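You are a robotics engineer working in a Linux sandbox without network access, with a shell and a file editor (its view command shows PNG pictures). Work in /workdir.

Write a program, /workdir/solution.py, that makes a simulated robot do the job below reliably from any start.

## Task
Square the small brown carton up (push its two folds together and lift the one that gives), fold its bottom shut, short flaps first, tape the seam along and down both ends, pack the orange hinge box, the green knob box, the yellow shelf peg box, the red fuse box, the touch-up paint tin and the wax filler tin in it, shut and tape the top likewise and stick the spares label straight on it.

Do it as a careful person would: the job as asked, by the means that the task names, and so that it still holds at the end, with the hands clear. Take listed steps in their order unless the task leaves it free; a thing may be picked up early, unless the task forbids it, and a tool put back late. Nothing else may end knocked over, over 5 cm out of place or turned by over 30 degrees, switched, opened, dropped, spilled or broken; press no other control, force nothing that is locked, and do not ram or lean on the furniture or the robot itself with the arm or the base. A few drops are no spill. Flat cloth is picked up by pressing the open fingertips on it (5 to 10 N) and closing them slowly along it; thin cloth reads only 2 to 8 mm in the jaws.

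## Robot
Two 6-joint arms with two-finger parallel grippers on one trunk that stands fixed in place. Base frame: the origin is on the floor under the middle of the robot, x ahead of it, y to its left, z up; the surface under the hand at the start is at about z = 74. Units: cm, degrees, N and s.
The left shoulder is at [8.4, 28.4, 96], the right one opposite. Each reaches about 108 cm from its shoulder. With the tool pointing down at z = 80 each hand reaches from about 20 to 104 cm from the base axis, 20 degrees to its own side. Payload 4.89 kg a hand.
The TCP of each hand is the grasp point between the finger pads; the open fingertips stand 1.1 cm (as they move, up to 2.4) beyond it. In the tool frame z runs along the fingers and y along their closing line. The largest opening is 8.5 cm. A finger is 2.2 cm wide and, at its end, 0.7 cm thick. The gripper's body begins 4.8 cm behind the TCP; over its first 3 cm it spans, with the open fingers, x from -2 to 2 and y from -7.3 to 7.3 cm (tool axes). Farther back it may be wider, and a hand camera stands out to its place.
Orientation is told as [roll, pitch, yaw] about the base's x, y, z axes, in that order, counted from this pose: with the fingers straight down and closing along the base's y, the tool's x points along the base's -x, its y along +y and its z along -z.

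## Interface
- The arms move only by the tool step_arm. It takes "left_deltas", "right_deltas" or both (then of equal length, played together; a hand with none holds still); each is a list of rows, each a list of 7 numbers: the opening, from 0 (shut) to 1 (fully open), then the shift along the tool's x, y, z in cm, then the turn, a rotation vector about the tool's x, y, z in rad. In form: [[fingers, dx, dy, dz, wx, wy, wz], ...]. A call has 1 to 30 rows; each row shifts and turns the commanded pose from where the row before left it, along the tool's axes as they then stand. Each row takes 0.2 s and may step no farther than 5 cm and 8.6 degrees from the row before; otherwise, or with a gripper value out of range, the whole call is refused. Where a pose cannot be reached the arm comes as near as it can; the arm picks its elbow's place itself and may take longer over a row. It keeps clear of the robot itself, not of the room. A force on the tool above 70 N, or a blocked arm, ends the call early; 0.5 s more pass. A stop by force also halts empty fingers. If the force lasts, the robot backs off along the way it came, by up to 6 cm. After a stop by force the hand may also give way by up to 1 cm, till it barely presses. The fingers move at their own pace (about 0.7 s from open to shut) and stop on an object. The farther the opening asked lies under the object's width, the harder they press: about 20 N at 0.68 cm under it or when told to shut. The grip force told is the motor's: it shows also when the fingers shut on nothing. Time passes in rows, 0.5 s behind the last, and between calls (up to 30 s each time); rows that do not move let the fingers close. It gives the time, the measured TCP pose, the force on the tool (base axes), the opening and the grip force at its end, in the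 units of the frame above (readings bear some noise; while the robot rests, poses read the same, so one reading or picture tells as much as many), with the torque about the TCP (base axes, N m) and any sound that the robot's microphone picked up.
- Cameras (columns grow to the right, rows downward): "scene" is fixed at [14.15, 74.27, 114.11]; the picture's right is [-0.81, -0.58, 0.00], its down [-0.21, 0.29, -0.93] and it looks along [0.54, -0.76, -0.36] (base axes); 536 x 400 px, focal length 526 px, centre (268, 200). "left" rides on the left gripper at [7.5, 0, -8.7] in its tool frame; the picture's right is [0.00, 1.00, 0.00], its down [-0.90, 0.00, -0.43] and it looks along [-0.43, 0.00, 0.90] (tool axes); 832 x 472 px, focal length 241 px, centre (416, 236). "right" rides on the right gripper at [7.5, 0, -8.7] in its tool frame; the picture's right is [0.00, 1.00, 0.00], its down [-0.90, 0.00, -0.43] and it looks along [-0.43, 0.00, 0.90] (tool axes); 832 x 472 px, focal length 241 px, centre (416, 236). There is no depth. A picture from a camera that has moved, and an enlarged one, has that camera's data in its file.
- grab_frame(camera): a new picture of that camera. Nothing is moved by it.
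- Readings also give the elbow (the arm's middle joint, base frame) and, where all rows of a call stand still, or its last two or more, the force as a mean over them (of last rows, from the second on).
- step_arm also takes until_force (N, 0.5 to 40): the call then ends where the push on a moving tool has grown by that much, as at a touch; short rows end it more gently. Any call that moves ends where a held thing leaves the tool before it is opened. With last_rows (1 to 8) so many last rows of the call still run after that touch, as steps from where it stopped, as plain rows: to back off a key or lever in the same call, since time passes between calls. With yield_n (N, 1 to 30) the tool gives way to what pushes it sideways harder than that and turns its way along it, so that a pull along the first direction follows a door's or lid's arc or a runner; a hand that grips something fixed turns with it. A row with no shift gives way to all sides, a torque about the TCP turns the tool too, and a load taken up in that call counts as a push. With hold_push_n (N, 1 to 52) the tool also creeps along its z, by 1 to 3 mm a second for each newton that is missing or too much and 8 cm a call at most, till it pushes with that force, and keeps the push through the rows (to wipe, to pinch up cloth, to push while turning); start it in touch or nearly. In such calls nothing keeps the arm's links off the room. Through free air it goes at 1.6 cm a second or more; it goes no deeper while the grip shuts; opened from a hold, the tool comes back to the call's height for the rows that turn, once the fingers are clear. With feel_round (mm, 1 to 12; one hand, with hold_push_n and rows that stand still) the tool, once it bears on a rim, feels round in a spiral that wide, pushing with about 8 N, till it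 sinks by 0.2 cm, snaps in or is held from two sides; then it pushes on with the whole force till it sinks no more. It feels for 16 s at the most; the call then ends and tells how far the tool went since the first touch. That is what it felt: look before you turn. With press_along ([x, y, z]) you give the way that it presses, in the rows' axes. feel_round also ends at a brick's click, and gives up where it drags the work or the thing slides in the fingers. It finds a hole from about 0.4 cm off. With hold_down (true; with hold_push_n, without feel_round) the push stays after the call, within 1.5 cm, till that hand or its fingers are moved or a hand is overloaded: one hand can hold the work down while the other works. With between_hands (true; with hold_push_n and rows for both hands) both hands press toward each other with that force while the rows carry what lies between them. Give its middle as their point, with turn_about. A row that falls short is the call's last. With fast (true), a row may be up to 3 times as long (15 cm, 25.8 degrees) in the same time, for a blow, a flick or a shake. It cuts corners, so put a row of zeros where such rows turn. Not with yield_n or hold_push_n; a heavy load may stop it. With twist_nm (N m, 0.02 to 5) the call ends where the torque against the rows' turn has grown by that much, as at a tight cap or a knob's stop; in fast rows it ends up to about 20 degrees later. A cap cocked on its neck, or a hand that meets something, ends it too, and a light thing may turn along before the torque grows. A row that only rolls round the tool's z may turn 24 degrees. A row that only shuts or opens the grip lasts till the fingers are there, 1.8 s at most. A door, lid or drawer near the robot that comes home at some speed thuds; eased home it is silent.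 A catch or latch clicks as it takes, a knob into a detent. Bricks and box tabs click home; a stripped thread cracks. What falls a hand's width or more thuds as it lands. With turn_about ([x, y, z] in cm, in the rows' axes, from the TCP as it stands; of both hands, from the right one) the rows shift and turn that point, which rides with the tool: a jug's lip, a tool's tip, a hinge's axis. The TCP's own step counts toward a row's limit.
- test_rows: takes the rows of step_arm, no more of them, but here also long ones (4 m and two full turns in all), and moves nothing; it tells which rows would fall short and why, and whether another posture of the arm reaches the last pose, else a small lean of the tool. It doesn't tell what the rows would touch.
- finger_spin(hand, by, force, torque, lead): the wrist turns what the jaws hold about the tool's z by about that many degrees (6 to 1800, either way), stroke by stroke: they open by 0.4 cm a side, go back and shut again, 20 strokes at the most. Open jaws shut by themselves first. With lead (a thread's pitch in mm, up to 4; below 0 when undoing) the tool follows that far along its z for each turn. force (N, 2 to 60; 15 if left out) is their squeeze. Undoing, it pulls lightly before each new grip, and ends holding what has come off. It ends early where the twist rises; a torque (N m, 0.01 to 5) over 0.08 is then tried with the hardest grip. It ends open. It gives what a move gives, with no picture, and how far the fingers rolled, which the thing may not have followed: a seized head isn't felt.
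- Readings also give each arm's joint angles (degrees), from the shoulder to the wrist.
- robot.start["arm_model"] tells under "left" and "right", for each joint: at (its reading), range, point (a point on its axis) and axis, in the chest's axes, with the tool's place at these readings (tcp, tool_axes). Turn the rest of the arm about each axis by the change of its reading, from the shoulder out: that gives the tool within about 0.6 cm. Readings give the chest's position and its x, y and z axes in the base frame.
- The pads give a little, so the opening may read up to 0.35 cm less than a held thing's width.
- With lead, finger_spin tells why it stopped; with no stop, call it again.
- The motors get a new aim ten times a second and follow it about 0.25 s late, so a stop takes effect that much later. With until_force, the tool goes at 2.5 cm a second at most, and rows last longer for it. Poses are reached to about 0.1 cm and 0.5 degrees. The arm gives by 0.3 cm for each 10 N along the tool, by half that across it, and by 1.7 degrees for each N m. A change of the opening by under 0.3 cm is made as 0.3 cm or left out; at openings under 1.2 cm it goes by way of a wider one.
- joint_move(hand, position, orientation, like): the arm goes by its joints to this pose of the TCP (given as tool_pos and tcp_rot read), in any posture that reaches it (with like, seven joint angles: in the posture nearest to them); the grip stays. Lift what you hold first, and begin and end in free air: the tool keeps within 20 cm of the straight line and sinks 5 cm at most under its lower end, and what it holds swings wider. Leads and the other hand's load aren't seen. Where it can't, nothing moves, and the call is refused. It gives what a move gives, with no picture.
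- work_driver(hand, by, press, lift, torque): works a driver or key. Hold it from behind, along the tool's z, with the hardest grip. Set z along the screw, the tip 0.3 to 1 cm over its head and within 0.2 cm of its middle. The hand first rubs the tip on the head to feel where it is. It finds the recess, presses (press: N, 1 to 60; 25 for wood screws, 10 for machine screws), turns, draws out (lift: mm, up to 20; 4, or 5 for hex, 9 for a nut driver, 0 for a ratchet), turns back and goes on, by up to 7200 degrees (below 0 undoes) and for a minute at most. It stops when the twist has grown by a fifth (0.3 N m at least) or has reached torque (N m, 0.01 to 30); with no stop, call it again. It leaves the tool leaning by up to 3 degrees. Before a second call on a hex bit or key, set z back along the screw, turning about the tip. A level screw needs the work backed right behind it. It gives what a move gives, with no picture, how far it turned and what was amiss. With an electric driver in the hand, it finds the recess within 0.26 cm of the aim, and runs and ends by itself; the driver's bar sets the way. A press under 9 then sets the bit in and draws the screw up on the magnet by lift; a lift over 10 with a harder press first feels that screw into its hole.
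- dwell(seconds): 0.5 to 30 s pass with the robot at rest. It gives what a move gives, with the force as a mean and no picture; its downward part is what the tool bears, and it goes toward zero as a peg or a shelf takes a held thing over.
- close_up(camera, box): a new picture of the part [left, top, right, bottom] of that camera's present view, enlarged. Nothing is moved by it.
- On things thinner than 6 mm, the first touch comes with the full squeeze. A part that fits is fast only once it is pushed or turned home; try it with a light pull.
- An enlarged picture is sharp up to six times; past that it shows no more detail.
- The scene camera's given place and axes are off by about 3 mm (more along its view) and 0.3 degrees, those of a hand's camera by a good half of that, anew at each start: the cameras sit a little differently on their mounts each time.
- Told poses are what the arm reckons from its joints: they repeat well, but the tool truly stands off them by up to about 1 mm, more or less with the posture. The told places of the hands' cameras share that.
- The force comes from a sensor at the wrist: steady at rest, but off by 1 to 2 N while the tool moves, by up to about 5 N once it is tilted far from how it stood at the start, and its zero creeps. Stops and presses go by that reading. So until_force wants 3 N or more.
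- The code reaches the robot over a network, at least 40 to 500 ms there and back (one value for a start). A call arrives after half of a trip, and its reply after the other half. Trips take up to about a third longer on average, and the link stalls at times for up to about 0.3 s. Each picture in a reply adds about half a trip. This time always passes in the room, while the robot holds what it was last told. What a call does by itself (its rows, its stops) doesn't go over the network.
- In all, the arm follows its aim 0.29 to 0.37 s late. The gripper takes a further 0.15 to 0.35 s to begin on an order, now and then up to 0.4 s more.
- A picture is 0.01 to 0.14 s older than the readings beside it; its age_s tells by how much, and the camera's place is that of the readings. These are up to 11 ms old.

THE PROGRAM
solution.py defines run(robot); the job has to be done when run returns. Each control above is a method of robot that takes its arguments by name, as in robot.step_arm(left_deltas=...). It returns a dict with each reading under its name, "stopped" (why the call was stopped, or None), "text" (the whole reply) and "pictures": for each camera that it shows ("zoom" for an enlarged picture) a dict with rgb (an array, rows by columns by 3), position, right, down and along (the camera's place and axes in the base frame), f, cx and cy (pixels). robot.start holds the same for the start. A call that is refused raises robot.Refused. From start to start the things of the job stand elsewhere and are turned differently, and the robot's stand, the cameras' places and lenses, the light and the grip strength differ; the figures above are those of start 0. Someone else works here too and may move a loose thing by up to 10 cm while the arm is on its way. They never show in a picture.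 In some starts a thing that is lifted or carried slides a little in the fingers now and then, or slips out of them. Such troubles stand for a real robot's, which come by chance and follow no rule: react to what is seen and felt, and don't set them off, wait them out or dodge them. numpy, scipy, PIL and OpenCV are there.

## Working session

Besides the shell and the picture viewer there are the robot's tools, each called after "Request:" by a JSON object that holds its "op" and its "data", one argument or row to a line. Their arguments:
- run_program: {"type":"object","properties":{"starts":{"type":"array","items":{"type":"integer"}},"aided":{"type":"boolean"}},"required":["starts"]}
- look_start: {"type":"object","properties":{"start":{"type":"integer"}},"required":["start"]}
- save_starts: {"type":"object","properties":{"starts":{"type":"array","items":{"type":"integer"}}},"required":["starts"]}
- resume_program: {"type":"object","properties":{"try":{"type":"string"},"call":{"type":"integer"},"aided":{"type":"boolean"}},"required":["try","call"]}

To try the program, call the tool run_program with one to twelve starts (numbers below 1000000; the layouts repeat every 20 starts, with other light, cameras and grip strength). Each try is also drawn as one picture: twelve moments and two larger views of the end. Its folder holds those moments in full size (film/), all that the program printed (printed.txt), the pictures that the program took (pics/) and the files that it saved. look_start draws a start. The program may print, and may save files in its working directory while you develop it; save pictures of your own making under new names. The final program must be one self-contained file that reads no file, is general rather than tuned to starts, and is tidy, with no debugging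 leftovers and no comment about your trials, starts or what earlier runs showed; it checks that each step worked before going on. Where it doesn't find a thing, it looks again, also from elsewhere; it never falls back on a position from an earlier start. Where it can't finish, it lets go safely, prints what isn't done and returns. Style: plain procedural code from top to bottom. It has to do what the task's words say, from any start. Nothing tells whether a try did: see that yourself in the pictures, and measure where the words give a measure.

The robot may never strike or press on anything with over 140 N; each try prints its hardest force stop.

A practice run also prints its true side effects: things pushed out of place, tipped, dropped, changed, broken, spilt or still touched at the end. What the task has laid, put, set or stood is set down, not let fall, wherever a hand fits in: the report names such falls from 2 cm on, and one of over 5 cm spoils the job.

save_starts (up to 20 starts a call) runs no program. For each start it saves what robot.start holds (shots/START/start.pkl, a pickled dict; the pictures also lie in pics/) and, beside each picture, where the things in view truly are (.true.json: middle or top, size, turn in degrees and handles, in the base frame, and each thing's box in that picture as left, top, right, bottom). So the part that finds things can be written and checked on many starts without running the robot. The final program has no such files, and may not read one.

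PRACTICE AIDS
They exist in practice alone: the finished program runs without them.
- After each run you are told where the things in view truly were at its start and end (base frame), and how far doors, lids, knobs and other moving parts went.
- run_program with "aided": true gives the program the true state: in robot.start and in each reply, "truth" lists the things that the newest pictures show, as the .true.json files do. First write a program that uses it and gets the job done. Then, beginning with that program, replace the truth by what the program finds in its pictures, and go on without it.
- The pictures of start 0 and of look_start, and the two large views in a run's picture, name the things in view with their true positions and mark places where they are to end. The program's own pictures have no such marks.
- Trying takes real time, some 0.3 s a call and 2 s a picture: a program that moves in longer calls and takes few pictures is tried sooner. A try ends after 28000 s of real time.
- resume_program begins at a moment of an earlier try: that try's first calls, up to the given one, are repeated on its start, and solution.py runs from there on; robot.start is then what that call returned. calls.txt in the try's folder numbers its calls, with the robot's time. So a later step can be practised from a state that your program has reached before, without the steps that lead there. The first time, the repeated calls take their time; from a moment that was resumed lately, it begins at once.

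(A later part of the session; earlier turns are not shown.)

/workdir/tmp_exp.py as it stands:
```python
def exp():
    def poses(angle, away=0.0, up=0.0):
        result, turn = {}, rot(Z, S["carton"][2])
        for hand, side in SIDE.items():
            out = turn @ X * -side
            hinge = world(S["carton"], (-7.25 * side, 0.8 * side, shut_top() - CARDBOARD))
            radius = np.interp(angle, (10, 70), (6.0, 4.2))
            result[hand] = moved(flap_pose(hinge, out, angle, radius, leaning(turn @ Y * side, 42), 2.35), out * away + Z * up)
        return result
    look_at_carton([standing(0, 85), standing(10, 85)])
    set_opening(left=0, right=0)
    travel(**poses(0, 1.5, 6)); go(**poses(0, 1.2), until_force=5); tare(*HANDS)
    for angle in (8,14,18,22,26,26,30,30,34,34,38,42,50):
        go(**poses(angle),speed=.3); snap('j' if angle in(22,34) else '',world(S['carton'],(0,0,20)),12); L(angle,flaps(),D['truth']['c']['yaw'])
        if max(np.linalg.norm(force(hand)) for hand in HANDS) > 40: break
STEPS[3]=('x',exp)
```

```bash
cd /workdir && cat src/e_pack.py src/f_label.py dev.py hooks.py
```

```text
# ---------------------------------------------------------------- packing

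# For each item in turn: its place along the seam, the item it rests on, and the hand's way of setting it down:
# the side of its camera, its lean to that side, and its tilt toward a long wall (the knuckles stay in the middle).
# The middle of the carton is filled highest, since the short flaps have to swing down at the ends.
PACKING = {
    "wax filler tin": (7.5, None, -1, 25, 0),
    "yellow shelf peg box": (-7.45, None, 1, 25, 9),
    "orange hinge box": (0, None, 1, 0, -17),
    "green knob box": (0, None, 1, 0, 17),
    "red fuse box": (0, "green knob box", 1, 0, 19),
    "touch-up paint tin": (0, "orange hinge box", 1, 0, -19),
}
FLOOR = 2 * CARDBOARD
KNUCKLES = 8.2                         # behind the TCP
ITEM_VIEWS = [(70, 32, 122), (56, 42, 118), (78, 12, 116), (78, 50, 114), (66, -4, 122)]


def hand_outline(opening):
    """Points on the gripper, in the tool frame."""
    y = opening / 2
    return np.vstack([block((-1.1, 0, 1.1), (-y - 0.7, y + 0.7), (2,)), block((-1.1, 1.1), (-y - 1.3, y + 1.3), (-1,)),
                      block((-1.9, 1.9), (-7.2, 7.2), (-5.5, -9)), block((9.4,), (-2.2, 2.2), (-7.3, -10.5)),
                      block((-6.6,), (-2, 2), (-8, -13)), drum(0, 0, 5.5, (-17,))])


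def wrist_housings(pose):
    """The middles of the left arm's last joints and of the forearm's end."""
    offset = wrist_offset("left", pose)
    aside = unit(np.cross(Z, offset))
    back = unit(np.cross(aside, pose[1][:, 2]))
    spots = [back * b + aside * a for b, a in ((0, 0), (10, 0), (10, 6), (10, 13))]
    return SHOULDER["left"] + offset + np.array(spots + [spots[-1] + np.cross(Z, aside) * 10 + Z])


def fly(point, R):
    """Takes the left hand over everything to above a point."""
    height = TABLE + 24
    if S["left"][0][2] < height - 0.3:
        travel(left=drawn_in("left", (np.r_[S["left"][0][:2], height], S["left"][1])), speed=3)
    swivel("left", drawn_in("left", (np.r_[point[:2], max(point[2], height)], R)))


def item_photo():
    """A picture from the left hand with the carton, the gun and the label blanked out."""
    picture = photo("left")
    gun = block((-7, 26), (-5, 9), (0, 6))
    for place, corners in ((S["carton"], standing(0, 0) * 1.05), (S["gun"], gun), (S["label"], block((-7, 9), (-6, 6), (0, 8)))):
        points = world(place, corners)
        if ((points - picture["position"]) @ picture["along"]).min() > 1:
            hidden = np.zeros(picture["free"].shape, np.uint8)
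            cv2.fillConvexPoly(hidden, cv2.convexHull(np.int32(np.clip(project(picture, points), -1e4, 1e4))), 1)
            picture["free"] &= hidden == 0
    return picture


def find_items(names):
    """Looks over the table, from one place after the other, until these items are found."""
    set_opening(left=8.5)
    for name in names:
        S["items"].pop(name, None)
    for view in ITEM_VIEWS:
        fly(vec(*view), rot(Y, -8) @ DOWN)
        picture = item_photo()
        for name in names:
            if name not in S["items"]:
                place = see_item(picture, name, (S["backdrop"] > 1.5) * (PLAN_Y > S["gun"][1]), exact=True)
                if place is not None:
                    S["items"][name] = place
        if all(name in S["items"] for name in names):
            return


def item_room(name):
    """A plan of the distance to the other items on the table."""
    taken = sum((paint(item_corners(other), place) for other, place in S["items"].items() if other != name), paint(standing(0, 0), S["carton"]))
    return cv2.distanceTransform(np.uint8(taken == 0), cv2.DIST_L2, 5) * GRID


def grasp_pose(name, place, R, span):
    """The hand's pose to take an item where it is `span` wide."""
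    height = ITEMS[name][0][2]
    tip = max(0.55 + 1.1 * abs(R[2, 0]) + (span / 2 + 1.2) * abs(R[2, 1]), height - 2.2)
    middle = (tip + height) / 2
    beyond = np.sqrt(5.7 ** 2 - (span / 2 - 0.5) ** 2) - 3.25
    return world(place, (0, 0, middle)) + R[:, 2] * ((tip - middle) / R[2, 2] - beyond), R


def carton_gap(points):
    """How near these points come to the open carton."""
    local = (points - world(S["carton"], (0, 0, 0))) @ rot(Z, S["carton"][2])
    outside = np.abs(local) - (WIDE, LONG, shut_top() + FLAP)
    return (np.linalg.norm(np.maximum(outside, 0), axis=1) + np.minimum(outside.max(1), 0)).min()


def choose_grasp(name):
    """The best way to take an item: (orientation relative to the item, span, whether it suits the packing)."""
    size, is_round, _ = ITEMS[name]
    place, lean, room = S["items"][name], PACKING[name][3], item_room(name)
    ways = []
    for angle in range(0, 360, 15 if is_round else 90):
        span = size[1] if angle % 180 == 0 else size[0]
        out = rot(Z, place[2] + angle) @ X
        if span < 7.5 and out[0] < 0.7:
            if span < 6:
                ways.append((leaning(out, lean), span, True, 0.3 * out[0] - 0.5 * span * (lean > 0) + 0.5 * span * (lean == 0)))
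            for side, slant in itertools.product(range(0, 360, 45), (5, 14, 22)):
                R = rot(rot(Z, side) @ X, slant) @ leaning(out, 0)
                ways.append((R, span, False, 7 + 0.3 * out[0] + 0.2 * span + 6 * abs(R[2, 1]) * span / size[2]))

    def cost(way):
        pose = grasp_pose(name, place, *way[:2])
        points = pose[0] + hand_outline(min(way[1] + 2.2, 8.5)) @ pose[1].T
        carton = min(carton_gap(points), carton_gap(wrist_housings(pose)) - 5)
        items = sample(room, cells(points[points[:, 2] < TABLE + 4.6])[None] + 0.5)
        backdrop = sample(S["backdrop"], cells(points)[None] + 0.5).min()
        return (way[3] + 20 * max(1.0 - carton, 0) + 12 * max(0.5 - items.min(), 0) + 10 * (items == 0).mean()
                + 10 * max(1.2 - backdrop, 0) + 30 * max(np.linalg.norm(wrist_offset("left", moved(pose, Z * 5))) - REACH, 0))

    return min(ways, key=cost)[:3]


def take_item(name):
    """Picks an item up and notes where its foot is in the tool frame. Tells whether the hold suits the packing."""
    for attempt in range(6):
        if name not in S["items"]:
            find_items([name])
            if name not in S["items"]:
                break
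        guess = S["items"][name]
        R, span, suits = choose_grasp(name)
        above = drawn_in("left", moved(grasp_pose(name, guess, R, span), Z * 9))
        set_opening(left=span + 2.2)
        fly(*above)
        travel(left=above)
        place = see_item(item_photo(), name, around(guess, 13), exact=attempt < 3)
        if place is None:
            del S["items"][name]
            continue
        S["items"][name] = place
        turned = 0 if ITEMS[name][1] else wrap(place[2] - guess[2], 180)
        if np.linalg.norm(place[:2] - guess[:2]) > 1.2 or abs(turned) > 12:
            continue
        pose = grasp_pose(name, place, rot(Z, turned) @ R, span)
        travel(left=moved(pose, Z * 4))
        if go(left=pose, speed=1, until_force=5) and S["left"][0][2] > pose[0][2] + 0.4:
            continue
        if grasp("left", name, span - 0.5, span + (0.4 if suits else 1.3)):
            del S["items"][name]
            S["load", "left"].update(span=span, foot=pose[1].T @ (world(place, (0, 0, 0)) - measured("left")[0]) * vec(1, 0, 1))
            travel(left=drawn_in("left", moved(pose, Z * 6)), speed=1.5)
            return suits
    raise Failed(f"the {name} could not be picked up")


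def lower(pose, by_way_of=()):
    """Lowers the held item until it is borne. Tells how far above that pose this was."""
    if not play(left=[*by_way_of, moved(pose, Z * 1.5)], until_force=7):
        go(left=moved(pose, -Z * 0.8), speed=0.2, until_force=3.5)
    return S["left"][0][2] - pose[0][2]


def bring_nearer():
    """Sets the held item down at a roomy place in easy reach."""
    name, foot, span = (S["load", "left"][key] for key in ("name", "foot", "span"))
    x, y = np.meshgrid(PLAN_X, PLAN_Y, indexing="ij")
    score = (np.minimum(item_room(name), 10) + 0.5 * np.minimum(S["backdrop"], 12) - 0.05 * np.hypot(x - S["edge"] - 18, y - 35)
             - 2 * np.maximum(S["carton"][1] + 23 - y, 0) - 2 * np.maximum(S["edge"] + 7 - x, 0) - 2 * np.maximum(x - 88, 0))
    spot, roll = peak(score)[1], wrist_roll("left", S["left"])
    R = rot(Z, np.clip(roll, -80, 80) - roll) @ S["left"][1]
    pose = np.r_[spot, TABLE] - R @ foot, R
    fly(*pose)
    travel(left=moved(pose, Z * 6))
    lower(pose)
    grip("left", span + 2)
    S["items"][name] = np.r_[spot, np.degrees(np.arctan2(R[1, 1], R[0, 1])) + 90 + 90 * (span != ITEMS[name][0][1])]


def put_in():
    """Carries the held item over the flaps, upright, and sets it down in the carton."""
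    name, foot, span = (S["load", "left"][key] for key in ("name", "foot", "span"))
    along, base, side, lean, tilt = PACKING[name]
    height = FLOOR + (ITEMS[base][0][2] if base else 0) + span / 2 * sin(abs(tilt))
    upright = leaning(Y * side, lean)
    R = rot(Y, -tilt) @ upright
    tcp = vec(KNUCKLES * sin(tilt), along, height) - R @ foot * vec(0, 1, 1)
    for attempt, nudge in enumerate((0, 0.5, -0.5, 0)):
        look_at_carton([standing(0, 0)], ["right"], shift=8)
        turn = rot(Z, S["carton"][2])
        pose = world(S["carton"], tcp + Y * nudge), turn @ R
        fly(pose[0], turn @ upright)
        early = lower(pose, [moved(pose, Z * (14 - height))])
        if early < (1.2 if attempt < 3 else 3.2):
            grip("left", span + 0.7)
            travel(left=moved(S["left"], -pose[1][:, 2] * 0.8 + Z * 1.5), speed=1)
            travel(left=moved(pose, Z * (TABLE + 24 - pose[0][2])), speed=2.5)
            return
        fly(pose[0] + Y * 20, turn @ upright)
    raise Failed(f"the {name} would not go into the carton")


def fell_in(name):
    """Whether an item that is nowhere on the table left the fingers over the open carton."""
    if name in S["items"] or ("lost at", name) not in S:
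        return False
    return (np.abs((S["lost at", name] - world(S["carton"], (0, 0, 0))) @ rot(Z, S["carton"][2]))[:2] < (WIDE, LONG)).all()


def pack():
    look_at_carton([standing(0, 0)])
    travel(right=watch_pose("right", 18, 8))
    find_items([name for name in PACKING if name not in S["packed"]])
    for name in PACKING:
        if name not in S["packed"] and not fell_in(name):
            for attempt in range(4):
                if take_item(name):
                    break
                bring_nearer()
            else:
                raise Failed(f"there was no room to take the {name}")
            put_in()
        S["packed"].add(name)


# ---------------------------------------------------------------- the label

PINCH = 1.4                            # how far the fingertips reach over the label's free end
LAY_PITCH = 42
LAY_DROOP = LAY_PITCH + 8              # the label's slope as it hangs from the fingers
LABEL_ACROSS = -3.5                    # its place on the near long flap


def pinch_pose(tip, heading, pitch):
    """The fingers one above the other, pointing along a heading and down by `pitch`, their shut tips at that point."""
    R = rot(Z, heading) @ rot(Y, pitch - 90) @ DOWN @ rot(Z, 90)
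    return tip - R[:, 2] * 2.35, R


def pinch_label():
    """Takes the label by the end that stands off the dispenser and peels it upward."""
    raise_hands(TABLE + 26, ["right"])
    set_opening(right=8.5)
    for height in (14, 22, 30):
        travel(right=(world(S["label"], (0, 0, DISPENSER + height)), rot(Z, S["label"][2]) @ rot(Y, -15) @ DOWN))
        place = see_label(photo("right"), where=around(S["label"], 14))
        if place is not None:
            break
    else:
        raise Failed("the label was not found")
    moved_by = np.linalg.norm(place[:2] - S["label"][:2])
    S["label"] = place
    if moved_by > 3:
        return False
    ahead = rot(Z, place[2]) @ X
    pose = pinch_pose(world(place, (PINCH - LABEL[0] / 2, 0, DISPENSER + 0.3)), place[2], 30)
    set_opening(right=2.6)
    travel(right=moved(pose, Z * 9 - ahead * 4))
    travel(right=moved(pose, -ahead * 4))
    if go(right=pose, speed=0.8, until_force=4):
        travel(right=moved(pose, -ahead * 5))
        return False
    grip("right", 0)
    travel(right=moved(pose, Z * 4), speed=0.5)
    travel(right=moved(pose, Z * 18), speed=2)
    return True


def hand_over_label(along, up, lean=35):
    """The left fingertips over the label's place."""
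    R = leaning(rot(Z, S["carton"][2]) @ Y, lean)
    return world(S["carton"], (LABEL_ACROSS, along, shut_top() + up + 1.1 * sin(lean))) - R[:, 2] * 2.35, R


def hang_label():
    """Holds the label square over its place, its far end 4 cm up. Returns that pose, or None if no label is held."""
    heading = S["carton"][2] + 90
    axes = rot(Z, heading) @ rot(Y, LAY_DROOP)
    far_end = world(S["carton"], (LABEL_ACROSS, LABEL[0] / 2, shut_top() + 4))
    middle = far_end - axes[:, 0] * LABEL[0] / 2
    pose = pinch_pose(far_end - axes[:, 0] * (LABEL[0] - PINCH), heading, LAY_PITCH)
    set_opening(left=8.5)
    travel(left=hand_over_label(13, 15), right=moved(pose, Z * 3), speed=2.5, turn=6)
    for attempt in range(3):
        travel(right=pose, speed=1)
        S["reply"] = S["robot"].dwell(seconds=0.6)
        picture = photo("left", middle + block((-8, 8), (-8, 8), (0,)) @ axes.T)
        picture.update({key: axes.T @ picture[key] for key in ("right", "down", "along")},
                       position=axes.T @ (picture["position"] - middle) + Z * TABLE)
        off, share = fit([(picture, white(picture), label_paper(0))], (0, 0, 0), (2.0, 1.2, 0.6, 0.4))
        if share < 0.35:
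            return None
        turn = rot(axes[:, 2], -off[2])
        pose = middle + turn @ (pose[0] - middle - axes[:, :2] @ off[:2]), turn @ pose[1]
        if np.hypot(*off[:2]) < 0.6 and abs(off[2]) < 3:
            break
    return pose


def press_label(along):
    """The left fingertips come down on the label and stay there."""
    travel(left=hand_over_label(along, 1.2))
    go(left=hand_over_label(along, -0.8), speed=0.25, until_force=3)
    go(left=moved(S["left"], -Z * 0.35), speed=0.3)


def stick_label():
    for attempt in range(5):
        look_at_carton([standing()])
        hanging = hang_label() if pinch_label() else None
        if hanging is not None:
            break
    else:
        raise Failed("the label could not be picked up")
    along, length = rot(Z, S["carton"][2]) @ Y, LABEL[0] - PINCH
    arc = [moved(hanging, along * length * (cos(LAY_DROOP) - cos(a)) + Z * (length * (sin(a) - sin(LAY_DROOP)) - 4))
           for a in np.linspace(LAY_DROOP, 9, 14)]
    travel(right=arc[0], speed=0.8)
    set_opening(left=0)
    play(right=arc)
    travel(left=hand_over_label(6, 4))
    press_label(3.6)
    travel(left=hand_over_label(3.6, 1.2))
    press_label(1.5)
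    grip("right", 1.7)
    go(right=moved(arc[-1], -along * 3.5), speed=0.3)
    travel(right=moved(arc[-1], Z * 10 - along * 14), speed=2)
    travel(left=hand_over_label(1.5, 1.2))
    for opening in (0, 3.6):
        set_opening(left=opening)
        for spot in (4.2, 2.5, 0.8, -0.9, -2.6, -4.2):
            press_label(spot)
            travel(left=hand_over_label(spot, 1.2))
    set_opening(left=8.5, right=8.5)
    goal = np.r_[world(S["carton"], (LABEL_ACROSS, 0, 0))[:2], S["carton"][2] + 90]
    for picture in look_at_carton([standing()]):
        place = see_label(picture, shut_top(), goal[2] + np.arange(-28, 29, 7), around(goal, 8))
        if place is not None and np.linalg.norm(place[:2] - goal[:2]) < 2.5 and abs(wrap(place[2] - S["carton"][2] - 90)) < 5:
            return
    raise Failed("the label does not lie straight on the carton")

# ======== DEV ========
import pickle,base64,time,traceback,zlib
from PIL import Image
np.set_printoptions(precision=2,suppress=True,linewidth=200)
_log=open('log.txt','w'); D={'n':0,'truth':{},'t0':time.time(),'q':{}}
def L(*a): _log.write(' '.join(str(x) for x in a)+'\n'); _log.flush()
def fm(v,n=1): return 'None' if v is None else ','.join(f'{x:.{n}f}' for x in v)
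LIMS=np.array([[-170,170],[-95,112],[-999,999],[2,164],[-66,273],[-170,170],[-175,175]])
class Spy:
    def __init__(s,r): s.r=r; s.start=r.start; s.Refused=r.Refused; s.note(r.start)
    def note(s,r):
        for t in r.get('truth') or []:
            n=t['name'].replace('small brown carton','c'); o=D['truth'].get(n)
            if o and (n in ITEMS or n in('blue tape gun','label dispenser','carton leaflet')) and abs(t['centre'][2]-o['centre'][2])<.3 and np.linalg.norm(np.subtract(t['centre'],o['centre']))>1 and t['centre'][2]<(90 if 'leaf' in n else 78) and ('carton' not in S or np.linalg.norm(np.subtract(t['centre'][:2],S['carton'][:2]))>12): L('   #%d MOVED'%D['n'],n,o['centre'],t['centre'])
        for t in r.get('truth') or []: D['truth'][t['name'].replace('small brown carton','c')]=t
        D['fresh']=[t['name'].replace('small brown carton','c') for t in r.get('truth') or []] or D.get('fresh',[])
        for h in HANDS:
            q=r.get(h+'_joint angles')
            if q:
                m=np.minimum(q-LIMS[:,0],LIMS[:,1]-q); m[5]=min(m[5],abs(q[5])); j=m.argmin()
                if m[j]<D['q'].get(h,(99,))[0]: D['q'][h]=(round(float(m[j])),f'j{j}',D['n'])
    def __getattr__(s,k):
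        def f(**kw):
            r=getattr(s.r,k)(**kw); D['n']+=1; s.note(r)
            if r.get('stopped') and (VERB or not('until_force' in kw and 'changed' in r['stopped'] or 'left the tool' in r['stopped'])): L('   #%d stop:'%D['n'],r['stopped'][:60])
            if 'left the tool' in (r.get('stopped') or '') and any(h+' hand' in r['stopped'] and S['opening',h]==0 and D.get('w',{}).get(h,0)>1 for h in HANDS): L('   #%d SLIP'%D['n'],r['stopped'][:50],*[fm(r[h+'_tool_pos']) for h in HANDS if S['opening',h]==0])
            if 'left_width' in r: D['w']={h:r[h+'_width'] for h in HANDS}
            t=r.get('text','')
            for line in t.split('\n'):
                if line.lower().startswith('sound') or 'thud' in line: L('   #%d'%D['n'],line[:90])
            if k=='step_arm' and not r.get('stopped'):
                for h in HANDS:
                    if h+'_deltas' in kw:
                        e=np.linalg.norm(np.array(r[h+'_tool_pos'])-S[h][0]); F=np.linalg.norm(r[h+'_force'])
                        if e>.6+F*.035 or F>30: L('   #%d %s off %.2f F %s'%(D['n'],h,e,fm(r[h+'_force'])))
            return r
        return f
def flaps(): return ' '.join(f"{''.join(w[0] for w in n.split()[1:])}={t['now']:.0f}" for n,t in D['truth'].items() if 'now' in t and n in D['fresh'])
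def true_carton():
    t=D['truth'].get('c')
    return '' if t is None else f"true c {fm(t['centre'])} y{t['yaw']} t{t['tilt']} "+flaps()
def trace(name,show):
    f=globals()[name]
    def g(*a,**k):
        r=f(*a,**k)
        try: L('  #%d'%D['n'],name,show(r,*a,**k))
        except Exception as e: L('trace',name,repr(e))
        return r
    globals()[name]=g
def snap(n,at=None,half=16):
    rb=S['robot']; p=D.get('scene') or rb.grab_frame(camera='scene')['pictures']['scene']; D['scene']=p
    if at is None: at=world(S['carton'],(0,0,10))
    u=project(p,at); w=half*p['f']/np.linalg.norm(at-p['position'])
    r=rb.close_up(camera='scene',box=[int(x) for x in(max(0,u[0]-w*1.34),max(0,u[1]-w),min(536,u[0]+w*1.34),min(400,u[1]+w))])
    if n: Image.fromarray(r['pictures']['zoom']['rgb']).save(f"s{D['n']:04d}{n}.png")
_run=run
def save(k): pickle.dump({**{k:v for k,v in S.items() if k not in('robot','reply')},'n':D['n']},open(f'state{k}.pkl','wb'))
def mark(t):
    L(f"== {t} (call {D['n']}, clock {S['reply']['clock']:.0f}, real {time.time()-D['t0']:.0f})",D['q'] if any(v[0]<10 for v in D['q'].values()) else ''); D['q']={}
def run(robot):
    b=begin
    def begin_(r):
        b(r)
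        if STATE:
            st=min(pickle.loads(zlib.decompress(base64.b64decode(STATE))),key=lambda s:sum(np.linalg.norm(s.get(h,S[h])[0]-S[h][0]) for h in HANDS)); D['n']=st.pop('n'); S.update(st)
    globals()['begin']=begin_
    hooks()
    def wrapped(i,name,step):
        def f():
            if i not in D: save(i)
            D[i]=1; mark(f'{i} {name}')
            try: step()
            except Exception as e:
                L('FAILED #%d'%D['n'],repr(e) if isinstance(e,Failed) else traceback.format_exc()[-900:]); save('F%d'%D['n']); raise
            if i==LAST: save(i+1)
        return f
    STEPS[:]=[(n,wrapped(i,n,s),t) for i,(n,s,t) in enumerate(STEPS) if FIRST<=i<=LAST]
    _run(Spy(robot)); mark('end')
def hooks():
    def titem(n):
        t=D['truth'].get(n); return '' if not t else f"true {fm(t['centre'])} y{t['yaw']:.0f} t{t['tilt']:.0f}"
    def inside():
        c=D['truth'].get('c'); out=[]
        for n in ITEMS:
            t=D['truth'].get(n)
            if t and n in D['fresh']:
                l=(np.array(t['centre'])-world(S['carton'],(0,0,0)))@rot(Z,S['carton'][2])
                if abs(l[0])<9 and abs(l[1])<12: out.append(f"{n[:3]} {fm(l)} y{t['yaw']:.0f} t{t['tilt']:.0f}")
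        return ' | '.join(out)
    D['inside']=inside
    def err(r,n):
        t=D['truth'].get(n)
        return 'None' if r is None else fm(r) if not t else 'err '+fm(r-vec(*t['centre'][:2],r[2]-wrap(r[2]-t['yaw'],180)*(not ITEMS[n][1])),2)
    trace('see_item',lambda r,p,n,*a,**k:n[:3]+' '+err(r,n))
    trace('take_item',lambda r,n:f"{n[:3]} span {S['load','left']['span']} w {width('left'):.2f} suits {r}")
    trace('lower',lambda r,*p:'%.2f F %s'%(r,fm(force('left'))))
    trace('put_in',lambda r:(str(photo('left') and inside()) if len(S['packed'])==5 or VERB else ''))
    trace('see_flat',lambda r,*a:fm(r,2))
    trace('see_gun',lambda r,*a:fm(r,1)+f" sh {S.get('share') if np.ndim(S.get('share'))==0 else fm(S['share'],2)}"+' true '+' '.join(str(D['truth'].get('blue tape gun',{}).get(k)) for k in('handles','yaw','tilt')))
    trace('see_label',lambda r,*a,**k:fm(r,2)+' true '+str({k:D['truth'].get('spares label',{}).get(k) for k in('centre','yaw')}))
    trace('see_carton',lambda r,*a:fm(r,2)+(' CMOVED' if r is not None and np.linalg.norm(r[:2]-a[2][:2])>1.5 else '')+' share %.2f '%S['share']+true_carton())
    trace('roomier_place',lambda r:fm(r-S['flat'])+' edge %.1f'%S['edge'])
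    trace('work_place',lambda r:fm(r)+' room %.1f'%room_at(r[None])[0])
    if VERB: trace('squeeze',lambda r,a:'%.1f'%r)
    trace('carry',lambda r,*a,**k:str(r))
    if VERB:
        g=globals()['play']
        def play_(left=None,right=None,**k):
            r=g(left,right,**k); F={h:force(h) for h in HANDS}
            if max(np.linalg.norm(f) for f in F.values())>3 and S.get('loud',1): L('    #%d'%D['n'],*[f"{h[0]} {fm(measured(h)[0]) if p is not None else ''} F {fm(F[h])}" for h,p in zip(HANDS,(left,right)) if p is not None or np.linalg.norm(F[h])>6])
            return r
        globals()['play']=play_
    trace('tape_stroke',lambda r:'roller '+fm(S['roller']-GUN_ROLLER+GUN_GRIP,2)+str(snap('tape') if VERB else ''))
    trace('fold_long_flaps',lambda r:str(r)+str(snap('long') if VERB else '')+flaps())
    trace('hold_shut',lambda r:fm(force('left'))+' z %.2f'%(S['left'][0][2]-hold_pose(0)[0][2]))
    trace('take_gun',lambda r:'w %.2f'%width('right'))
    trace('sight_gun',lambda r:f"{r} lean {S['gun lean']:.1f} "+str({k:D['truth'].get('blue tape gun',{}).get(k) for k in('tilt',)}))
    def tl():
        t=D['truth'].get('spares label'); return t and f"true label {fm((np.array(t['centre'])-world(S['carton'],(0,0,0)))@rot(Z,S['carton'][2]),2)} y{t['yaw']-S['carton'][2]:.1f} t{t['tilt']} z{t['foot_top_z']}"
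    f0=fit
    def fit_(parts,place,*a,**k):
        r=f0(parts,place,*a,**k)
        if len(a) and a[0]==(2.0,1.2,0.6,0.4): L('  #%d hang'%D['n'],fm(r[0],2),'share %.2f'%r[1],tl())
        return r
    globals()['fit']=fit_
    trace('pinch_label',lambda r:f"{r} w {width('right')}")
    trace('stick_label',lambda r:tl())
    if VERB: trace('press_label',lambda r,a:fm(force('left'))+str(snap('lab',world(S['carton'],(-3,0,11)),9) if D.setdefault('pl',[]).append(1) or len(D['pl']) in(1,2,3) else '')+tl())
    trace('tape_shows',lambda r,*a:r)
```

```bash
cd /workdir && python3 mk.py 9 && cat sumlog.sh ed.py && ls runs | tail -15
```

```text
#!/bin/bash
# sumlog.sh RUN : one short block per start
for d in /workdir/runs/$(printf %03d $1)_start*; do echo "## $(basename $d) $(grep '^== end' $d/log.txt | cut -c4-60) | $(tail -1 $d/printed.txt | cut -c1-70)"; grep -E 'FAILED|SLIP|MOVED| off |stop:|False|None |None$|thud|Error|j[0-9]' $d/log.txt | grep -v 'suits False' | awk '!(/tape_shows False/)' | cut -c1-${2:-120} | head -${3:-12}; done
def sub(f,a,b,n=1):
    s=open(f).read(); assert s.count(a)>=1,(f,a); open(f,'w').write(s.replace(a,b) if n==0 else s.replace(a,b,n))
def cut(f,a,b,new):
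    s=open(f).read(); i=s.index(a); j=len(s) if b is None else s.index(b,i); open(f,'w').write(s[:i]+new+s[j:])
A,B,C,Dd,Ee,Ff,Zz=('/workdir/src/'+x for x in('a_core.py','b_see.py','c_square.py','d_close.py','e_pack.py','f_label.py','z_run.py'))
050_start3
050_start7
051_start3
052_start1
052_start11
052_start12
052_start13
052_start14
052_start15
052_start2
052_start4
052_start5
052_start6
052_start8
052_start9
```

Request:
{"op": "run_program", "data": {
  "starts": [0,3,5,6,7,8,9,10,16,17,18,19],
  "aided": true
}}

```text
start 0: the program ran to its end; ended at 1261 s after 716 calls; force stops 0; side effects: none; picture: runs/053_start0/film.png
truly, at the start (base frame, cm): small brown carton middle [63.5, 0.2, 74.2], turned -90.0 degrees; orange hinge box middle [85.9, 25.4, 75.8], turned 108.0 degrees; small brown carton inside top [59.0, 0.2, 81.6], turned -90.0 degrees; green knob box middle [52.3, 38.0, 75.8], turned -6.0 degrees; yellow shelf peg box middle [60.7, 36.8, 75.3], turned -38.0 degrees; red fuse box middle [51.3, 24.7, 75.4], turned 172.0 degrees; touch-up paint tin middle [73.4, 24.5, 76.0], turned -132.0 degrees; wax filler tin middle [61.2, 15.6, 75.2], turned 25.0 degrees; spares label middle [69.3, -49.5, 81.5], turned -90.0 degrees; small brown carton back bottom flap middle [54.7, -14.2, 75.1], turned to 0.0 degrees (shut 90.0, open 0.0); small brown carton right bottom flap middle [55.1, -17.5, 74.4], turned to -0.0 degrees (shut 90.0, open 0.0); small brown carton back wall middle [63.5, -14.2, 75.1], turned to 178.0 degrees (shut 90.0, open 0.0); blue tape gun middle [66.4, -35.1, 76.9], turned 2.0 degrees; small brown carton back top flap middle [72.3, -14.2, 75.1], turned to 0.0 degrees (shut 90.0, open 0.0); small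 brown carton front bottom flap middle [54.7, 0.2, 74.2], turned to 0.0 degrees (shut 90.0, open 0.0); small brown carton left bottom flap middle [55.1, 3.5, 74.8], turned to 0.0 degrees (shut 90.0, open 0.0)
truly, at the end (base frame, cm): small brown carton middle [70.4, -0.9, 79.2], turned -90.0 degrees; spares label middle [59.5, -1.3, 84.5], turned 0.0 degrees; small brown carton right top flap middle [62.9, -7.9, 83.9], turned to 89.8 degrees (shut 90.0, open 0.0); small brown carton left top flap middle [63.0, 6.1, 83.9], turned to 89.8 degrees (shut 90.0, open 0.0); small brown carton back top flap middle [59.2, -0.9, 84.3], turned to 90.1 degrees (shut 90.0, open 0.0); small brown carton front top flap middle [66.7, -0.9, 84.3], turned to 90.1 degrees (shut 90.0, open 0.0); small brown carton right wall middle [62.9, -11.6, 79.2], turned to 89.6 degrees (shut 90.0, open 0.0); small brown carton left wall middle [63.0, 9.8, 79.2], turned to 89.6 degrees (shut 90.0, open 0.0); small brown carton back wall middle [55.5, -0.9, 79.2], turned to 90.4 degrees (shut 90.0, open 0.0); blue tape gun middle [66.3, -34.9, 76.9], turned 2.0 degrees
truly, parts that move: small brown carton back bottom flap turns from 90 (shut) to 0 (open) degrees: 0 at the start, 0 to 90.3 on the way, 90 at the end; small brown carton right bottom flap turns from 90 (shut) to 0 (open) degrees: -0 at the start, -0 to 172 on the way, 89.7 at the end; small brown carton back wall turns from 90 (shut) to 0 (open) degrees: 178 at the start, 45 to 178 on the way, 90.4 at the end; small brown carton back top flap turns from 90 (shut) to 0 (open) degrees: 0 at the start, -0.1 to 90.3 on the way, 90.1 at the end; small brown carton front bottom flap turns from 90 (shut) to 0 (open) degrees: 0 at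 the start, 0 to 90.3 on the way, 90 at the end; small brown carton left bottom flap turns from 90 (shut) to 0 (open) degrees: 0 at the start, 0 to 154.5 on the way, 89.7 at the end; small brown carton left wall turns from 90 (shut) to 0 (open) degrees: 2 at the start, 2 to 135 on the way, 89.6 at the end; small brown carton left top flap turns from 90 (shut) to 0 (open) degrees: 0 at the start, -0.4 to 153 on the way, 89.8 at the end
Trouble at the step 'pack it': the green knob box slipped out of the fingers.
The carton is packed, taped and labelled.

start 3: the program ran to its end; ended at 1186 s after 633 calls; force stops 0; side effects: none; picture: runs/053_start3/film.png
truly, at the start (base frame, cm): small brown carton middle [71.9, 0.1, 74.2], turned -90.0 degrees; orange hinge box middle [73.1, 18.4, 75.8], turned 17.0 degrees; small brown carton inside top [67.5, 0.1, 81.6], turned -90.0 degrees; green knob box middle [68.4, 28.8, 75.8], turned -98.0 degrees; yellow shelf peg box middle [85.2, 32.7, 75.3], turned -114.0 degrees; red fuse box middle [63.9, 18.2, 75.4], turned -167.0 degrees; touch-up paint tin middle [84.5, 16.4, 76.0], turned -20.0 degrees; wax filler tin middle [97.4, 32.5, 75.2], turned 23.0 degrees; spares label middle [89.5, -52.2, 81.5], turned -51.0 degrees; blue tape gun middle [76.5, -35.8, 76.9], turned -1.0 degrees; small brown carton right bottom flap middle [63.7, -17.7, 74.4], turned to -0.0 degrees (shut 90.0, open 0.0); small brown carton back wall middle [72.0, -14.4, 75.1], turned to 178.0 degrees (shut 90.0, open 0.0); small brown carton back bottom flap middle [63.3, -14.5, 75.1], turned to 0.0 degrees (shut 90.0, open 0.0); small brown carton back top flap middle [80.8, -14.4, 75.1], turned to 0.0 degrees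 (shut 90.0, open 0.0); label dispenser middle [90.6, -51.3, 77.7], turned -51.0 degrees; small brown carton front bottom flap middle [63.2, 0.0, 74.2], turned to 0.0 degrees (shut 90.0, open 0.0)
truly, at the end (base frame, cm): small brown carton middle [74.3, 0.6, 79.2], turned -89.0 degrees; spares label middle [63.4, 0.3, 84.5], turned 1.0 degrees; small brown carton right top flap middle [67.1, -6.4, 83.9], turned to 89.7 degrees (shut 90.0, open 0.0); small brown carton left top flap middle [66.7, 7.6, 83.9], turned to 89.7 degrees (shut 90.0, open 0.0); small brown carton front top flap middle [70.6, 0.5, 84.3], turned to 89.9 degrees (shut 90.0, open 0.0); small brown carton back top flap middle [63.1, 0.7, 84.3], turned to 89.9 degrees (shut 90.0, open 0.0); small brown carton right wall middle [67.1, -10.1, 79.2], turned to 91.1 degrees (shut 90.0, open 0.0); small brown carton left wall middle [66.7, 11.3, 79.2], turned to 91.1 degrees (shut 90.0, open 0.0); small brown carton back wall middle [59.4, 0.6, 79.2], turned to 88.9 degrees (shut 90.0, open 0.0); small brown carton back bottom flap middle [63.1, 0.7, 74.2], turned to 90.0 degrees (shut 90.0, open 0.0); blue tape gun middle [76.5, -36.0, 76.9], turned -2.0 degrees
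truly, parts that move: small brown carton right bottom flap turns from 90 (shut) to 0 (open) degrees: -0 at the start, -0 to 165.1 on the way, 89.7 at the end; small brown carton back wall turns from 90 (shut) to 0 (open) degrees: 178 at the start, 45 to 178 on the way, 88.9 at the end; small brown carton back bottom flap turns from 90 (shut) to 0 (open) degrees: 0 at the start, 0 to 90.3 on the way, 90 at the end; small brown carton back top flap turns from 90 (shut) to 0 (open) degrees: 0 at the start, 0 to 90.3 on the way, 89.9 at the end; small brown carton front bottom flap turns from 90 (shut) to 0 (open) degrees: 0 at the start, 0 to 90.3 on the way, 90 at the end; small brown carton left wall turns from 90 (shut) to 0 (open) degrees: 2 at the start, 2 to 135 on the way, 91.1 at the end; small brown carton left top flap turns from 90 (shut) to 0 (open) degrees: 0 at the start, 0 to 153.2 on the way, 89.7 at the end; small brown carton left bottom flap turns from 90 (shut) to 0 (open) degrees: 0 at the start, 0 to 159.8 on the way, 89.7 at the end
The carton is packed, taped and labelled.

start 5: the program ran to its end; ended at 1121 s after 641 calls; force stops 0; side effects: none; picture: runs/053_start5/film.png
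truly, at the start (base frame, cm): small brown carton middle [72.7, 13.1, 74.2], turned -71.0 degrees; orange hinge box middle [103.3, 40.7, 75.8], turned 70.0 degrees; small brown carton inside top [68.5, 11.7, 81.6], turned -71.0 degrees; green knob box middle [87.3, 49.6, 75.8], turned -103.0 degrees; yellow shelf peg box middle [101.4, 28.6, 75.3], turned -38.0 degrees; red fuse box middle [87.7, 39.5, 75.4], turned 60.0 degrees; touch-up paint tin middle [88.1, 21.2, 76.0], turned 104.0 degrees; wax filler tin middle [66.6, 44.7, 75.2], turned 143.0 degrees; spares label middle [73.1, -43.2, 81.5], turned -95.0 degrees; small brown carton back bottom flap middle [69.1, -3.4, 75.1], turned to 0.0 degrees (shut 90.0, open 0.0); small brown carton front bottom flap middle [64.4, 10.3, 74.2], turned to 0.0 degrees (shut 90.0, open 0.0); small brown carton left bottom flap middle [63.8, 13.5, 74.8], turned to 0.0 degrees (shut 90.0, open 0.0); small brown carton back wall middle [77.4, -0.7, 75.1], turned to 178.0 degrees (shut 90.0, open 0.0); small brown carton left wall middle [71.7, 16.2, 74.8], turned to 2.0 degrees (shut 90.0, open 0.0); small brown carton back top flap middle [85.7, 2.1, 75.1], turned to 0.0 degrees (shut 90.0, open 0.0); blue tape gun middle [83.4, -22.5, 76.9], turned 13.0 degrees
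truly, at the end (base frame, cm): small brown carton middle [79.4, 2.9, 79.2], turned -90.0 degrees; spares label middle [68.5, 2.8, 84.5], turned 1.0 degrees; small brown carton right top flap middle [72.0, -4.1, 83.9], turned to 89.9 degrees (shut 90.0, open 0.0); small brown carton left top flap middle [71.9, 9.9, 83.9], turned to 89.9 degrees (shut 90.0, open 0.0); small brown carton front top flap middle [75.7, 2.9, 84.3], turned to 90.2 degrees (shut 90.0, open 0.0); small brown carton back top flap middle [68.2, 3.0, 84.3], turned to 90.3 degrees (shut 90.0, open 0.0); small brown carton right wall middle [72.0, -7.8, 79.2], turned to 90.5 degrees (shut 90.0, open 0.0); small brown carton left wall middle [71.9, 13.6, 79.2], turned to 90.5 degrees (shut 90.0, open 0.0); small brown carton back wall middle [64.5, 3.0, 79.2], turned to 89.5 degrees (shut 90.0, open 0.0); blue tape gun middle [83.3, -22.7, 76.9], turned 13.0 degrees
truly, parts that move: small brown carton back bottom flap turns from 90 (shut) to 0 (open) degrees: 0 at the start, 0 to 90.3 on the way, 90 at the end; small brown carton front bottom flap turns from 90 (shut) to 0 (open) degrees: 0 at the start, 0 to 90.3 on the way, 90 at the end; small brown carton left bottom flap turns from 90 (shut) to 0 (open) degrees: 0 at the start, 0 to 164.4 on the way, 89.7 at the end; small brown carton back wall turns from 90 (shut) to 0 (open) degrees: 178 at the start, 45 to 178 on the way, 89.5 at the end; small brown carton left wall turns from 90 (shut) to 0 (open) degrees: 2 at the start, 2 to 135 on the way, 90.5 at the end; small brown carton back top flap turns from 90 (shut) to 0 (open) degrees: 0 at the start, 0 to 90.3 on the way, 90.3 at the end; small brown carton left top flap turns from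 90 (shut) to 0 (open) degrees: 0 at the start, -0.1 to 153 on the way, 89.9 at the end; small brown carton right wall turns from 90 (shut) to 0 (open) degrees: 2 at the start, 2 to 135 on the way, 90.5 at the end
The carton is packed, taped and labelled.

start 6: the program ran to its end; ended at 630 s after 342 calls; force stops 0; side effects: none; picture: runs/053_start6/film.png
truly, at the start (base frame, cm): small brown carton middle [67.1, 20.9, 74.2], turned -77.0 degrees; orange hinge box middle [65.2, 51.3, 75.8], turned 40.0 degrees; small brown carton inside top [62.8, 19.9, 81.6], turned -77.0 degrees; green knob box middle [87.7, 30.8, 75.8], turned 20.0 degrees; yellow shelf peg box middle [80.5, 43.9, 75.3], turned -73.0 degrees; red fuse box middle [66.7, 36.1, 75.4], turned -10.0 degrees; touch-up paint tin middle [55.9, 44.1, 76.0], turned -96.0 degrees; wax filler tin middle [81.2, 58.7, 75.2], turned 90.0 degrees; spares label middle [61.5, -30.6, 81.5], turned -129.0 degrees; small brown carton back bottom flap middle [61.7, 4.9, 75.1], turned to 0.0 degrees (shut 90.0, open 0.0); small brown carton front bottom flap middle [58.6, 19.0, 74.2], turned to 0.0 degrees (shut 90.0, open 0.0); small brown carton left bottom flap middle [58.2, 22.3, 74.8], turned to 0.0 degrees (shut 90.0, open 0.0); small brown carton back wall middle [70.3, 6.8, 75.1], turned to 178.0 degrees (shut 90.0, open 0.0); small brown carton left wall middle [66.4, 24.1, 74.8], turned to 2.0 degrees (shut 90.0, open 0.0); blue tape gun middle [69.2, -16.1, 76.9], turned 2.0 degrees
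truly, at the end (base frame, cm): small brown carton middle [70.4, 7.5, 86.4], turned 90.0 degrees; orange hinge box middle [65.2, 51.3, 75.8], turned 40.0 degrees; small brown carton inside top [63.0, 7.6, 90.9], turned 90.0 degrees; green knob box middle [87.7, 30.8, 75.8], turned 20.0 degrees; yellow shelf peg box middle [80.5, 43.9, 75.3], turned -73.0 degrees; red fuse box middle [66.7, 36.1, 75.4], turned -10.0 degrees; touch-up paint tin middle [55.9, 44.1, 76.0], turned -96.0 degrees; wax filler tin middle [81.2, 58.7, 75.2], turned 90.0 degrees; spares label middle [61.5, -30.6, 81.5], turned -129.0 degrees; small brown carton right bottom flap middle [63.1, 14.4, 91.1], turned to 90.3 degrees (shut 90.0, open 0.0); small brown carton front bottom flap middle [66.7, 7.6, 91.4], turned to 90.3 degrees (shut 90.0, open 0.0); small brown carton back bottom flap middle [59.3, 7.3, 91.4], turned to 90.3 degrees (shut 90.0, open 0.0); small brown carton right wall middle [63.0, 18.1, 86.4], turned to 91.0 degrees (shut 90.0, open 0.0); small brown carton left bottom flap middle [62.9, 0.4, 91.1], turned to 90.0 degrees (shut 90.0, open 0.0); small brown carton back wall middle [55.6, 7.3, 86.4], turned to 89.0 degrees (shut 90.0, open 0.0); label dispenser middle [62.6, -31.6, 77.7], turned -129.0 degrees
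truly, parts that move: small brown carton back bottom flap turns from 90 (shut) to 0 (open) degrees: 0 at the start, 0 to 90.3 on the way, 90.3 at the end; small brown carton front bottom flap turns from 90 (shut) to 0 (open) degrees: 0 at the start, 0 to 90.3 on the way, 90.3 at the end; small brown carton left bottom flap turns from 90 (shut) to 0 (open) degrees: 0 at the start, 0 to 161.9 on the way, 90 at the end; small brown carton back wall turns from 90 (shut) to 0 (open) degrees: 178 at the start, 45 to 178 on the way, 89 at the end; small brown carton left wall turns from 90 (shut) to 0 (open) degrees: 2 at the start, 2 to 135 on the way, 91 at the end; small brown carton left top flap turns from 90 (shut) to 0 (open) degrees: 0 at the start, 0 to 0 on the way, 0 at the end; small brown carton back top flap turns from 90 (shut) to 0 (open) degrees: 0 at the start, 0 to 0.5 on the way, 0.4 at the end; small brown carton front top flap turns from 90 (shut) to 0 (open) degrees: 0 at the start, 0 to 0.7 on the way, 0 at the end
Trouble at the step 'tape the bottom': the tape gun slipped out of the fingers.
Trouble at the step 'tape the bottom': the tape gun could not be picked up.
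Trouble at the step 'tape the bottom': the tape gun could not be picked up.
Trouble at the step 'tape the bottom': the tape gun could not be picked up.
Trouble at the step 'tape the bottom': the tape gun could not be picked up.
Not done: tape the bottom; stand it upright; pack it; fold the top shut; tape the top; stick the label on.

start 7: the program ran to its end; ended at 1140 s after 624 calls; force stops 0; side effects: none; picture: runs/053_start7/film.png
truly, at the start (base frame, cm): small brown carton middle [61.6, 15.7, 74.2], turned -87.0 degrees; orange hinge box middle [52.3, 42.0, 75.8], turned -4.0 degrees; small brown carton inside top [57.2, 15.5, 81.6], turned -87.0 degrees; green knob box middle [73.0, 43.8, 75.8], turned 26.0 degrees; yellow shelf peg box middle [82.8, -3.8, 75.3], turned -104.0 degrees; red fuse box middle [68.1, 34.7, 75.4], turned -1.0 degrees; touch-up paint tin middle [84.5, 9.7, 76.0], turned -86.0 degrees; wax filler tin middle [86.3, 36.2, 75.2], turned -140.0 degrees; spares label middle [66.3, -49.1, 81.5], turned -101.0 degrees; small brown carton back wall middle [62.3, 1.2, 75.1], turned to 178.0 degrees (shut 90.0, open 0.0); small brown carton back top flap middle [71.0, 1.6, 75.1], turned to 0.0 degrees (shut 90.0, open 0.0); small brown carton back bottom flap middle [53.5, 0.8, 75.1], turned to 0.0 degrees (shut 90.0, open 0.0); small brown carton front top flap middle [70.4, 16.1, 74.2], turned to 0.0 degrees (shut 90.0, open 0.0); blue tape gun middle [72.6, -32.9, 76.9], turned -6.0 degrees; small brown carton front bottom flap middle [52.9, 15.3, 74.2], turned to 0.0 degrees (shut 90.0, open 0.0); small brown carton left wall middle [61.5, 19.0, 74.8], turned to 2.0 degrees (shut 90.0, open 0.0)
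truly, at the end (base frame, cm): small brown carton middle [70.2, 2.9, 79.2], turned -89.0 degrees; spares label middle [59.4, 2.7, 84.5], turned 1.0 degrees; small brown carton left top flap middle [62.6, 10.0, 83.9], turned to 89.9 degrees (shut 90.0, open 0.0); small brown carton right top flap middle [62.9, -4.0, 83.9], turned to 89.9 degrees (shut 90.0, open 0.0); small brown carton back top flap middle [59.1, 3.0, 84.3], turned to 90.3 degrees (shut 90.0, open 0.0); small brown carton front top flap middle [66.5, 2.9, 84.3], turned to 90.2 degrees (shut 90.0, open 0.0); small brown carton right wall middle [62.9, -7.7, 79.2], turned to 90.9 degrees (shut 90.0, open 0.0); small brown carton left wall middle [62.7, 13.7, 79.2], turned to 90.9 degrees (shut 90.0, open 0.0); small brown carton back wall middle [55.4, 3.0, 79.2], turned to 89.1 degrees (shut 90.0, open 0.0); blue tape gun middle [72.8, -32.9, 76.9], turned -6.0 degrees
truly, parts that move: small brown carton back wall turns from 90 (shut) to 0 (open) degrees: 178 at the start, 45 to 178 on the way, 89.1 at the end; small brown carton back top flap turns from 90 (shut) to 0 (open) degrees: 0 at the start, 0 to 90.3 on the way, 90.3 at the end; small brown carton back bottom flap turns from 90 (shut) to 0 (open) degrees: 0 at the start, 0 to 90.3 on the way, 90 at the end; small brown carton front top flap turns from 90 (shut) to 0 (open) degrees: 0 at the start, -0.1 to 90.3 on the way, 90.2 at the end; small brown carton front bottom flap turns from 90 (shut) to 0 (open) degrees: 0 at the start, 0 to 90.3 on the way, 90 at the end; small brown carton left wall turns from 90 (shut) to 0 (open) degrees: 2 at the start, 2 to 135 on the way, 90.9 at the end; small brown carton left top flap turns from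 90 (shut) to 0 (open) degrees: 0 at the start, 0 to 153.1 on the way, 89.9 at the end; small brown carton left bottom flap turns from 90 (shut) to 0 (open) degrees: 0 at the start, 0 to 160.8 on the way, 89.7 at the end
The carton is packed, taped and labelled.

start 8: the program ran to its end; ended at 1190 s after 642 calls; force stops 0; side effects: none; picture: runs/053_start8/film.png
truly, at the start (base frame, cm): small brown carton middle [61.6, 12.3, 74.2], turned -70.0 degrees; orange hinge box middle [83.7, 29.5, 75.8], turned -4.0 degrees; small brown carton inside top [57.4, 10.8, 81.6], turned -70.0 degrees; green knob box middle [72.1, 40.7, 75.8], turned -144.0 degrees; yellow shelf peg box middle [73.3, 31.9, 75.3], turned 74.0 degrees; red fuse box middle [78.5, 18.7, 75.4], turned 141.0 degrees; touch-up paint tin middle [92.0, 39.8, 76.0], turned 67.0 degrees; wax filler tin middle [61.3, 35.8, 75.2], turned 28.0 degrees; spares label middle [72.8, -48.5, 81.5], turned -118.0 degrees; small brown carton left wall middle [60.4, 15.4, 74.8], turned to 2.0 degrees (shut 90.0, open 0.0); small brown carton back bottom flap middle [58.3, -4.3, 75.1], turned to 0.0 degrees (shut 90.0, open 0.0); small brown carton left bottom flap middle [52.6, 12.5, 74.8], turned to 0.0 degrees (shut 90.0, open 0.0); small brown carton left top flap middle [68.3, 18.3, 74.8], turned to 0.0 degrees (shut 90.0, open 0.0); small brown carton back wall middle [66.6, -1.3, 75.1], turned to 178.0 degrees (shut 90.0, open 0.0); small brown carton front bottom flap middle [53.3, 9.3, 74.2], turned to 0.0 degrees (shut 90.0, open 0.0); small brown carton front top flap middle [69.8, 15.3, 74.2], turned to 0.0 degrees (shut 90.0, open 0.0)
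truly, at the end (base frame, cm): small brown carton middle [70.4, 2.9, 79.2], turned -89.0 degrees; spares label middle [59.7, 2.5, 84.5], turned 1.0 degrees; small brown carton left top flap middle [62.8, 9.9, 83.9], turned to 89.8 degrees (shut 90.0, open 0.0); small brown carton right top flap middle [63.2, -4.1, 83.9], turned to 89.8 degrees (shut 90.0, open 0.0); small brown carton back top flap middle [59.2, 3.0, 84.3], turned to 89.9 degrees (shut 90.0, open 0.0); small brown carton front top flap middle [66.7, 2.8, 84.3], turned to 90.1 degrees (shut 90.0, open 0.0); small brown carton left wall middle [62.8, 13.6, 79.2], turned to 91.3 degrees (shut 90.0, open 0.0); small brown carton right wall middle [63.1, -7.8, 79.2], turned to 91.3 degrees (shut 90.0, open 0.0); small brown carton back wall middle [55.5, 3.0, 79.2], turned to 88.7 degrees (shut 90.0, open 0.0); blue tape gun middle [69.9, -27.5, 76.9], turned 8.0 degrees
truly, parts that move: small brown carton left wall turns from 90 (shut) to 0 (open) degrees: 2 at the start, 2 to 135 on the way, 91.3 at the end; small brown carton back bottom flap turns from 90 (shut) to 0 (open) degrees: 0 at the start, 0 to 90.3 on the way, 90 at the end; small brown carton left bottom flap turns from 90 (shut) to 0 (open) degrees: 0 at the start, 0 to 162.5 on the way, 89.7 at the end; small brown carton left top flap turns from 90 (shut) to 0 (open) degrees: 0 at the start, 0 to 153 on the way, 89.8 at the end; small brown carton back wall turns from 90 (shut) to 0 (open) degrees: 178 at the start, 45 to 178 on the way, 88.7 at the end; small brown carton front bottom flap turns from 90 (shut) to 0 (open) degrees: 0 at the start, 0 to 90.3 on the way, 90 at the end; small brown carton front top flap turns from 90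 (shut) to 0 (open) degrees: 0 at the start, -0.6 to 90.3 on the way, 90.1 at the end; small brown carton back top flap turns from 90 (shut) to 0 (open) degrees: 0 at the start, 0 to 90.3 on the way, 89.9 at the end
Trouble at the step 'pack it': the green knob box slipped out of the fingers.
The carton is packed, taped and labelled.

start 9: the program ran to its end; ended at 301 s after 174 calls; force stops 0; side effects: spares gun on the floor; picture: runs/053_start9/film.png
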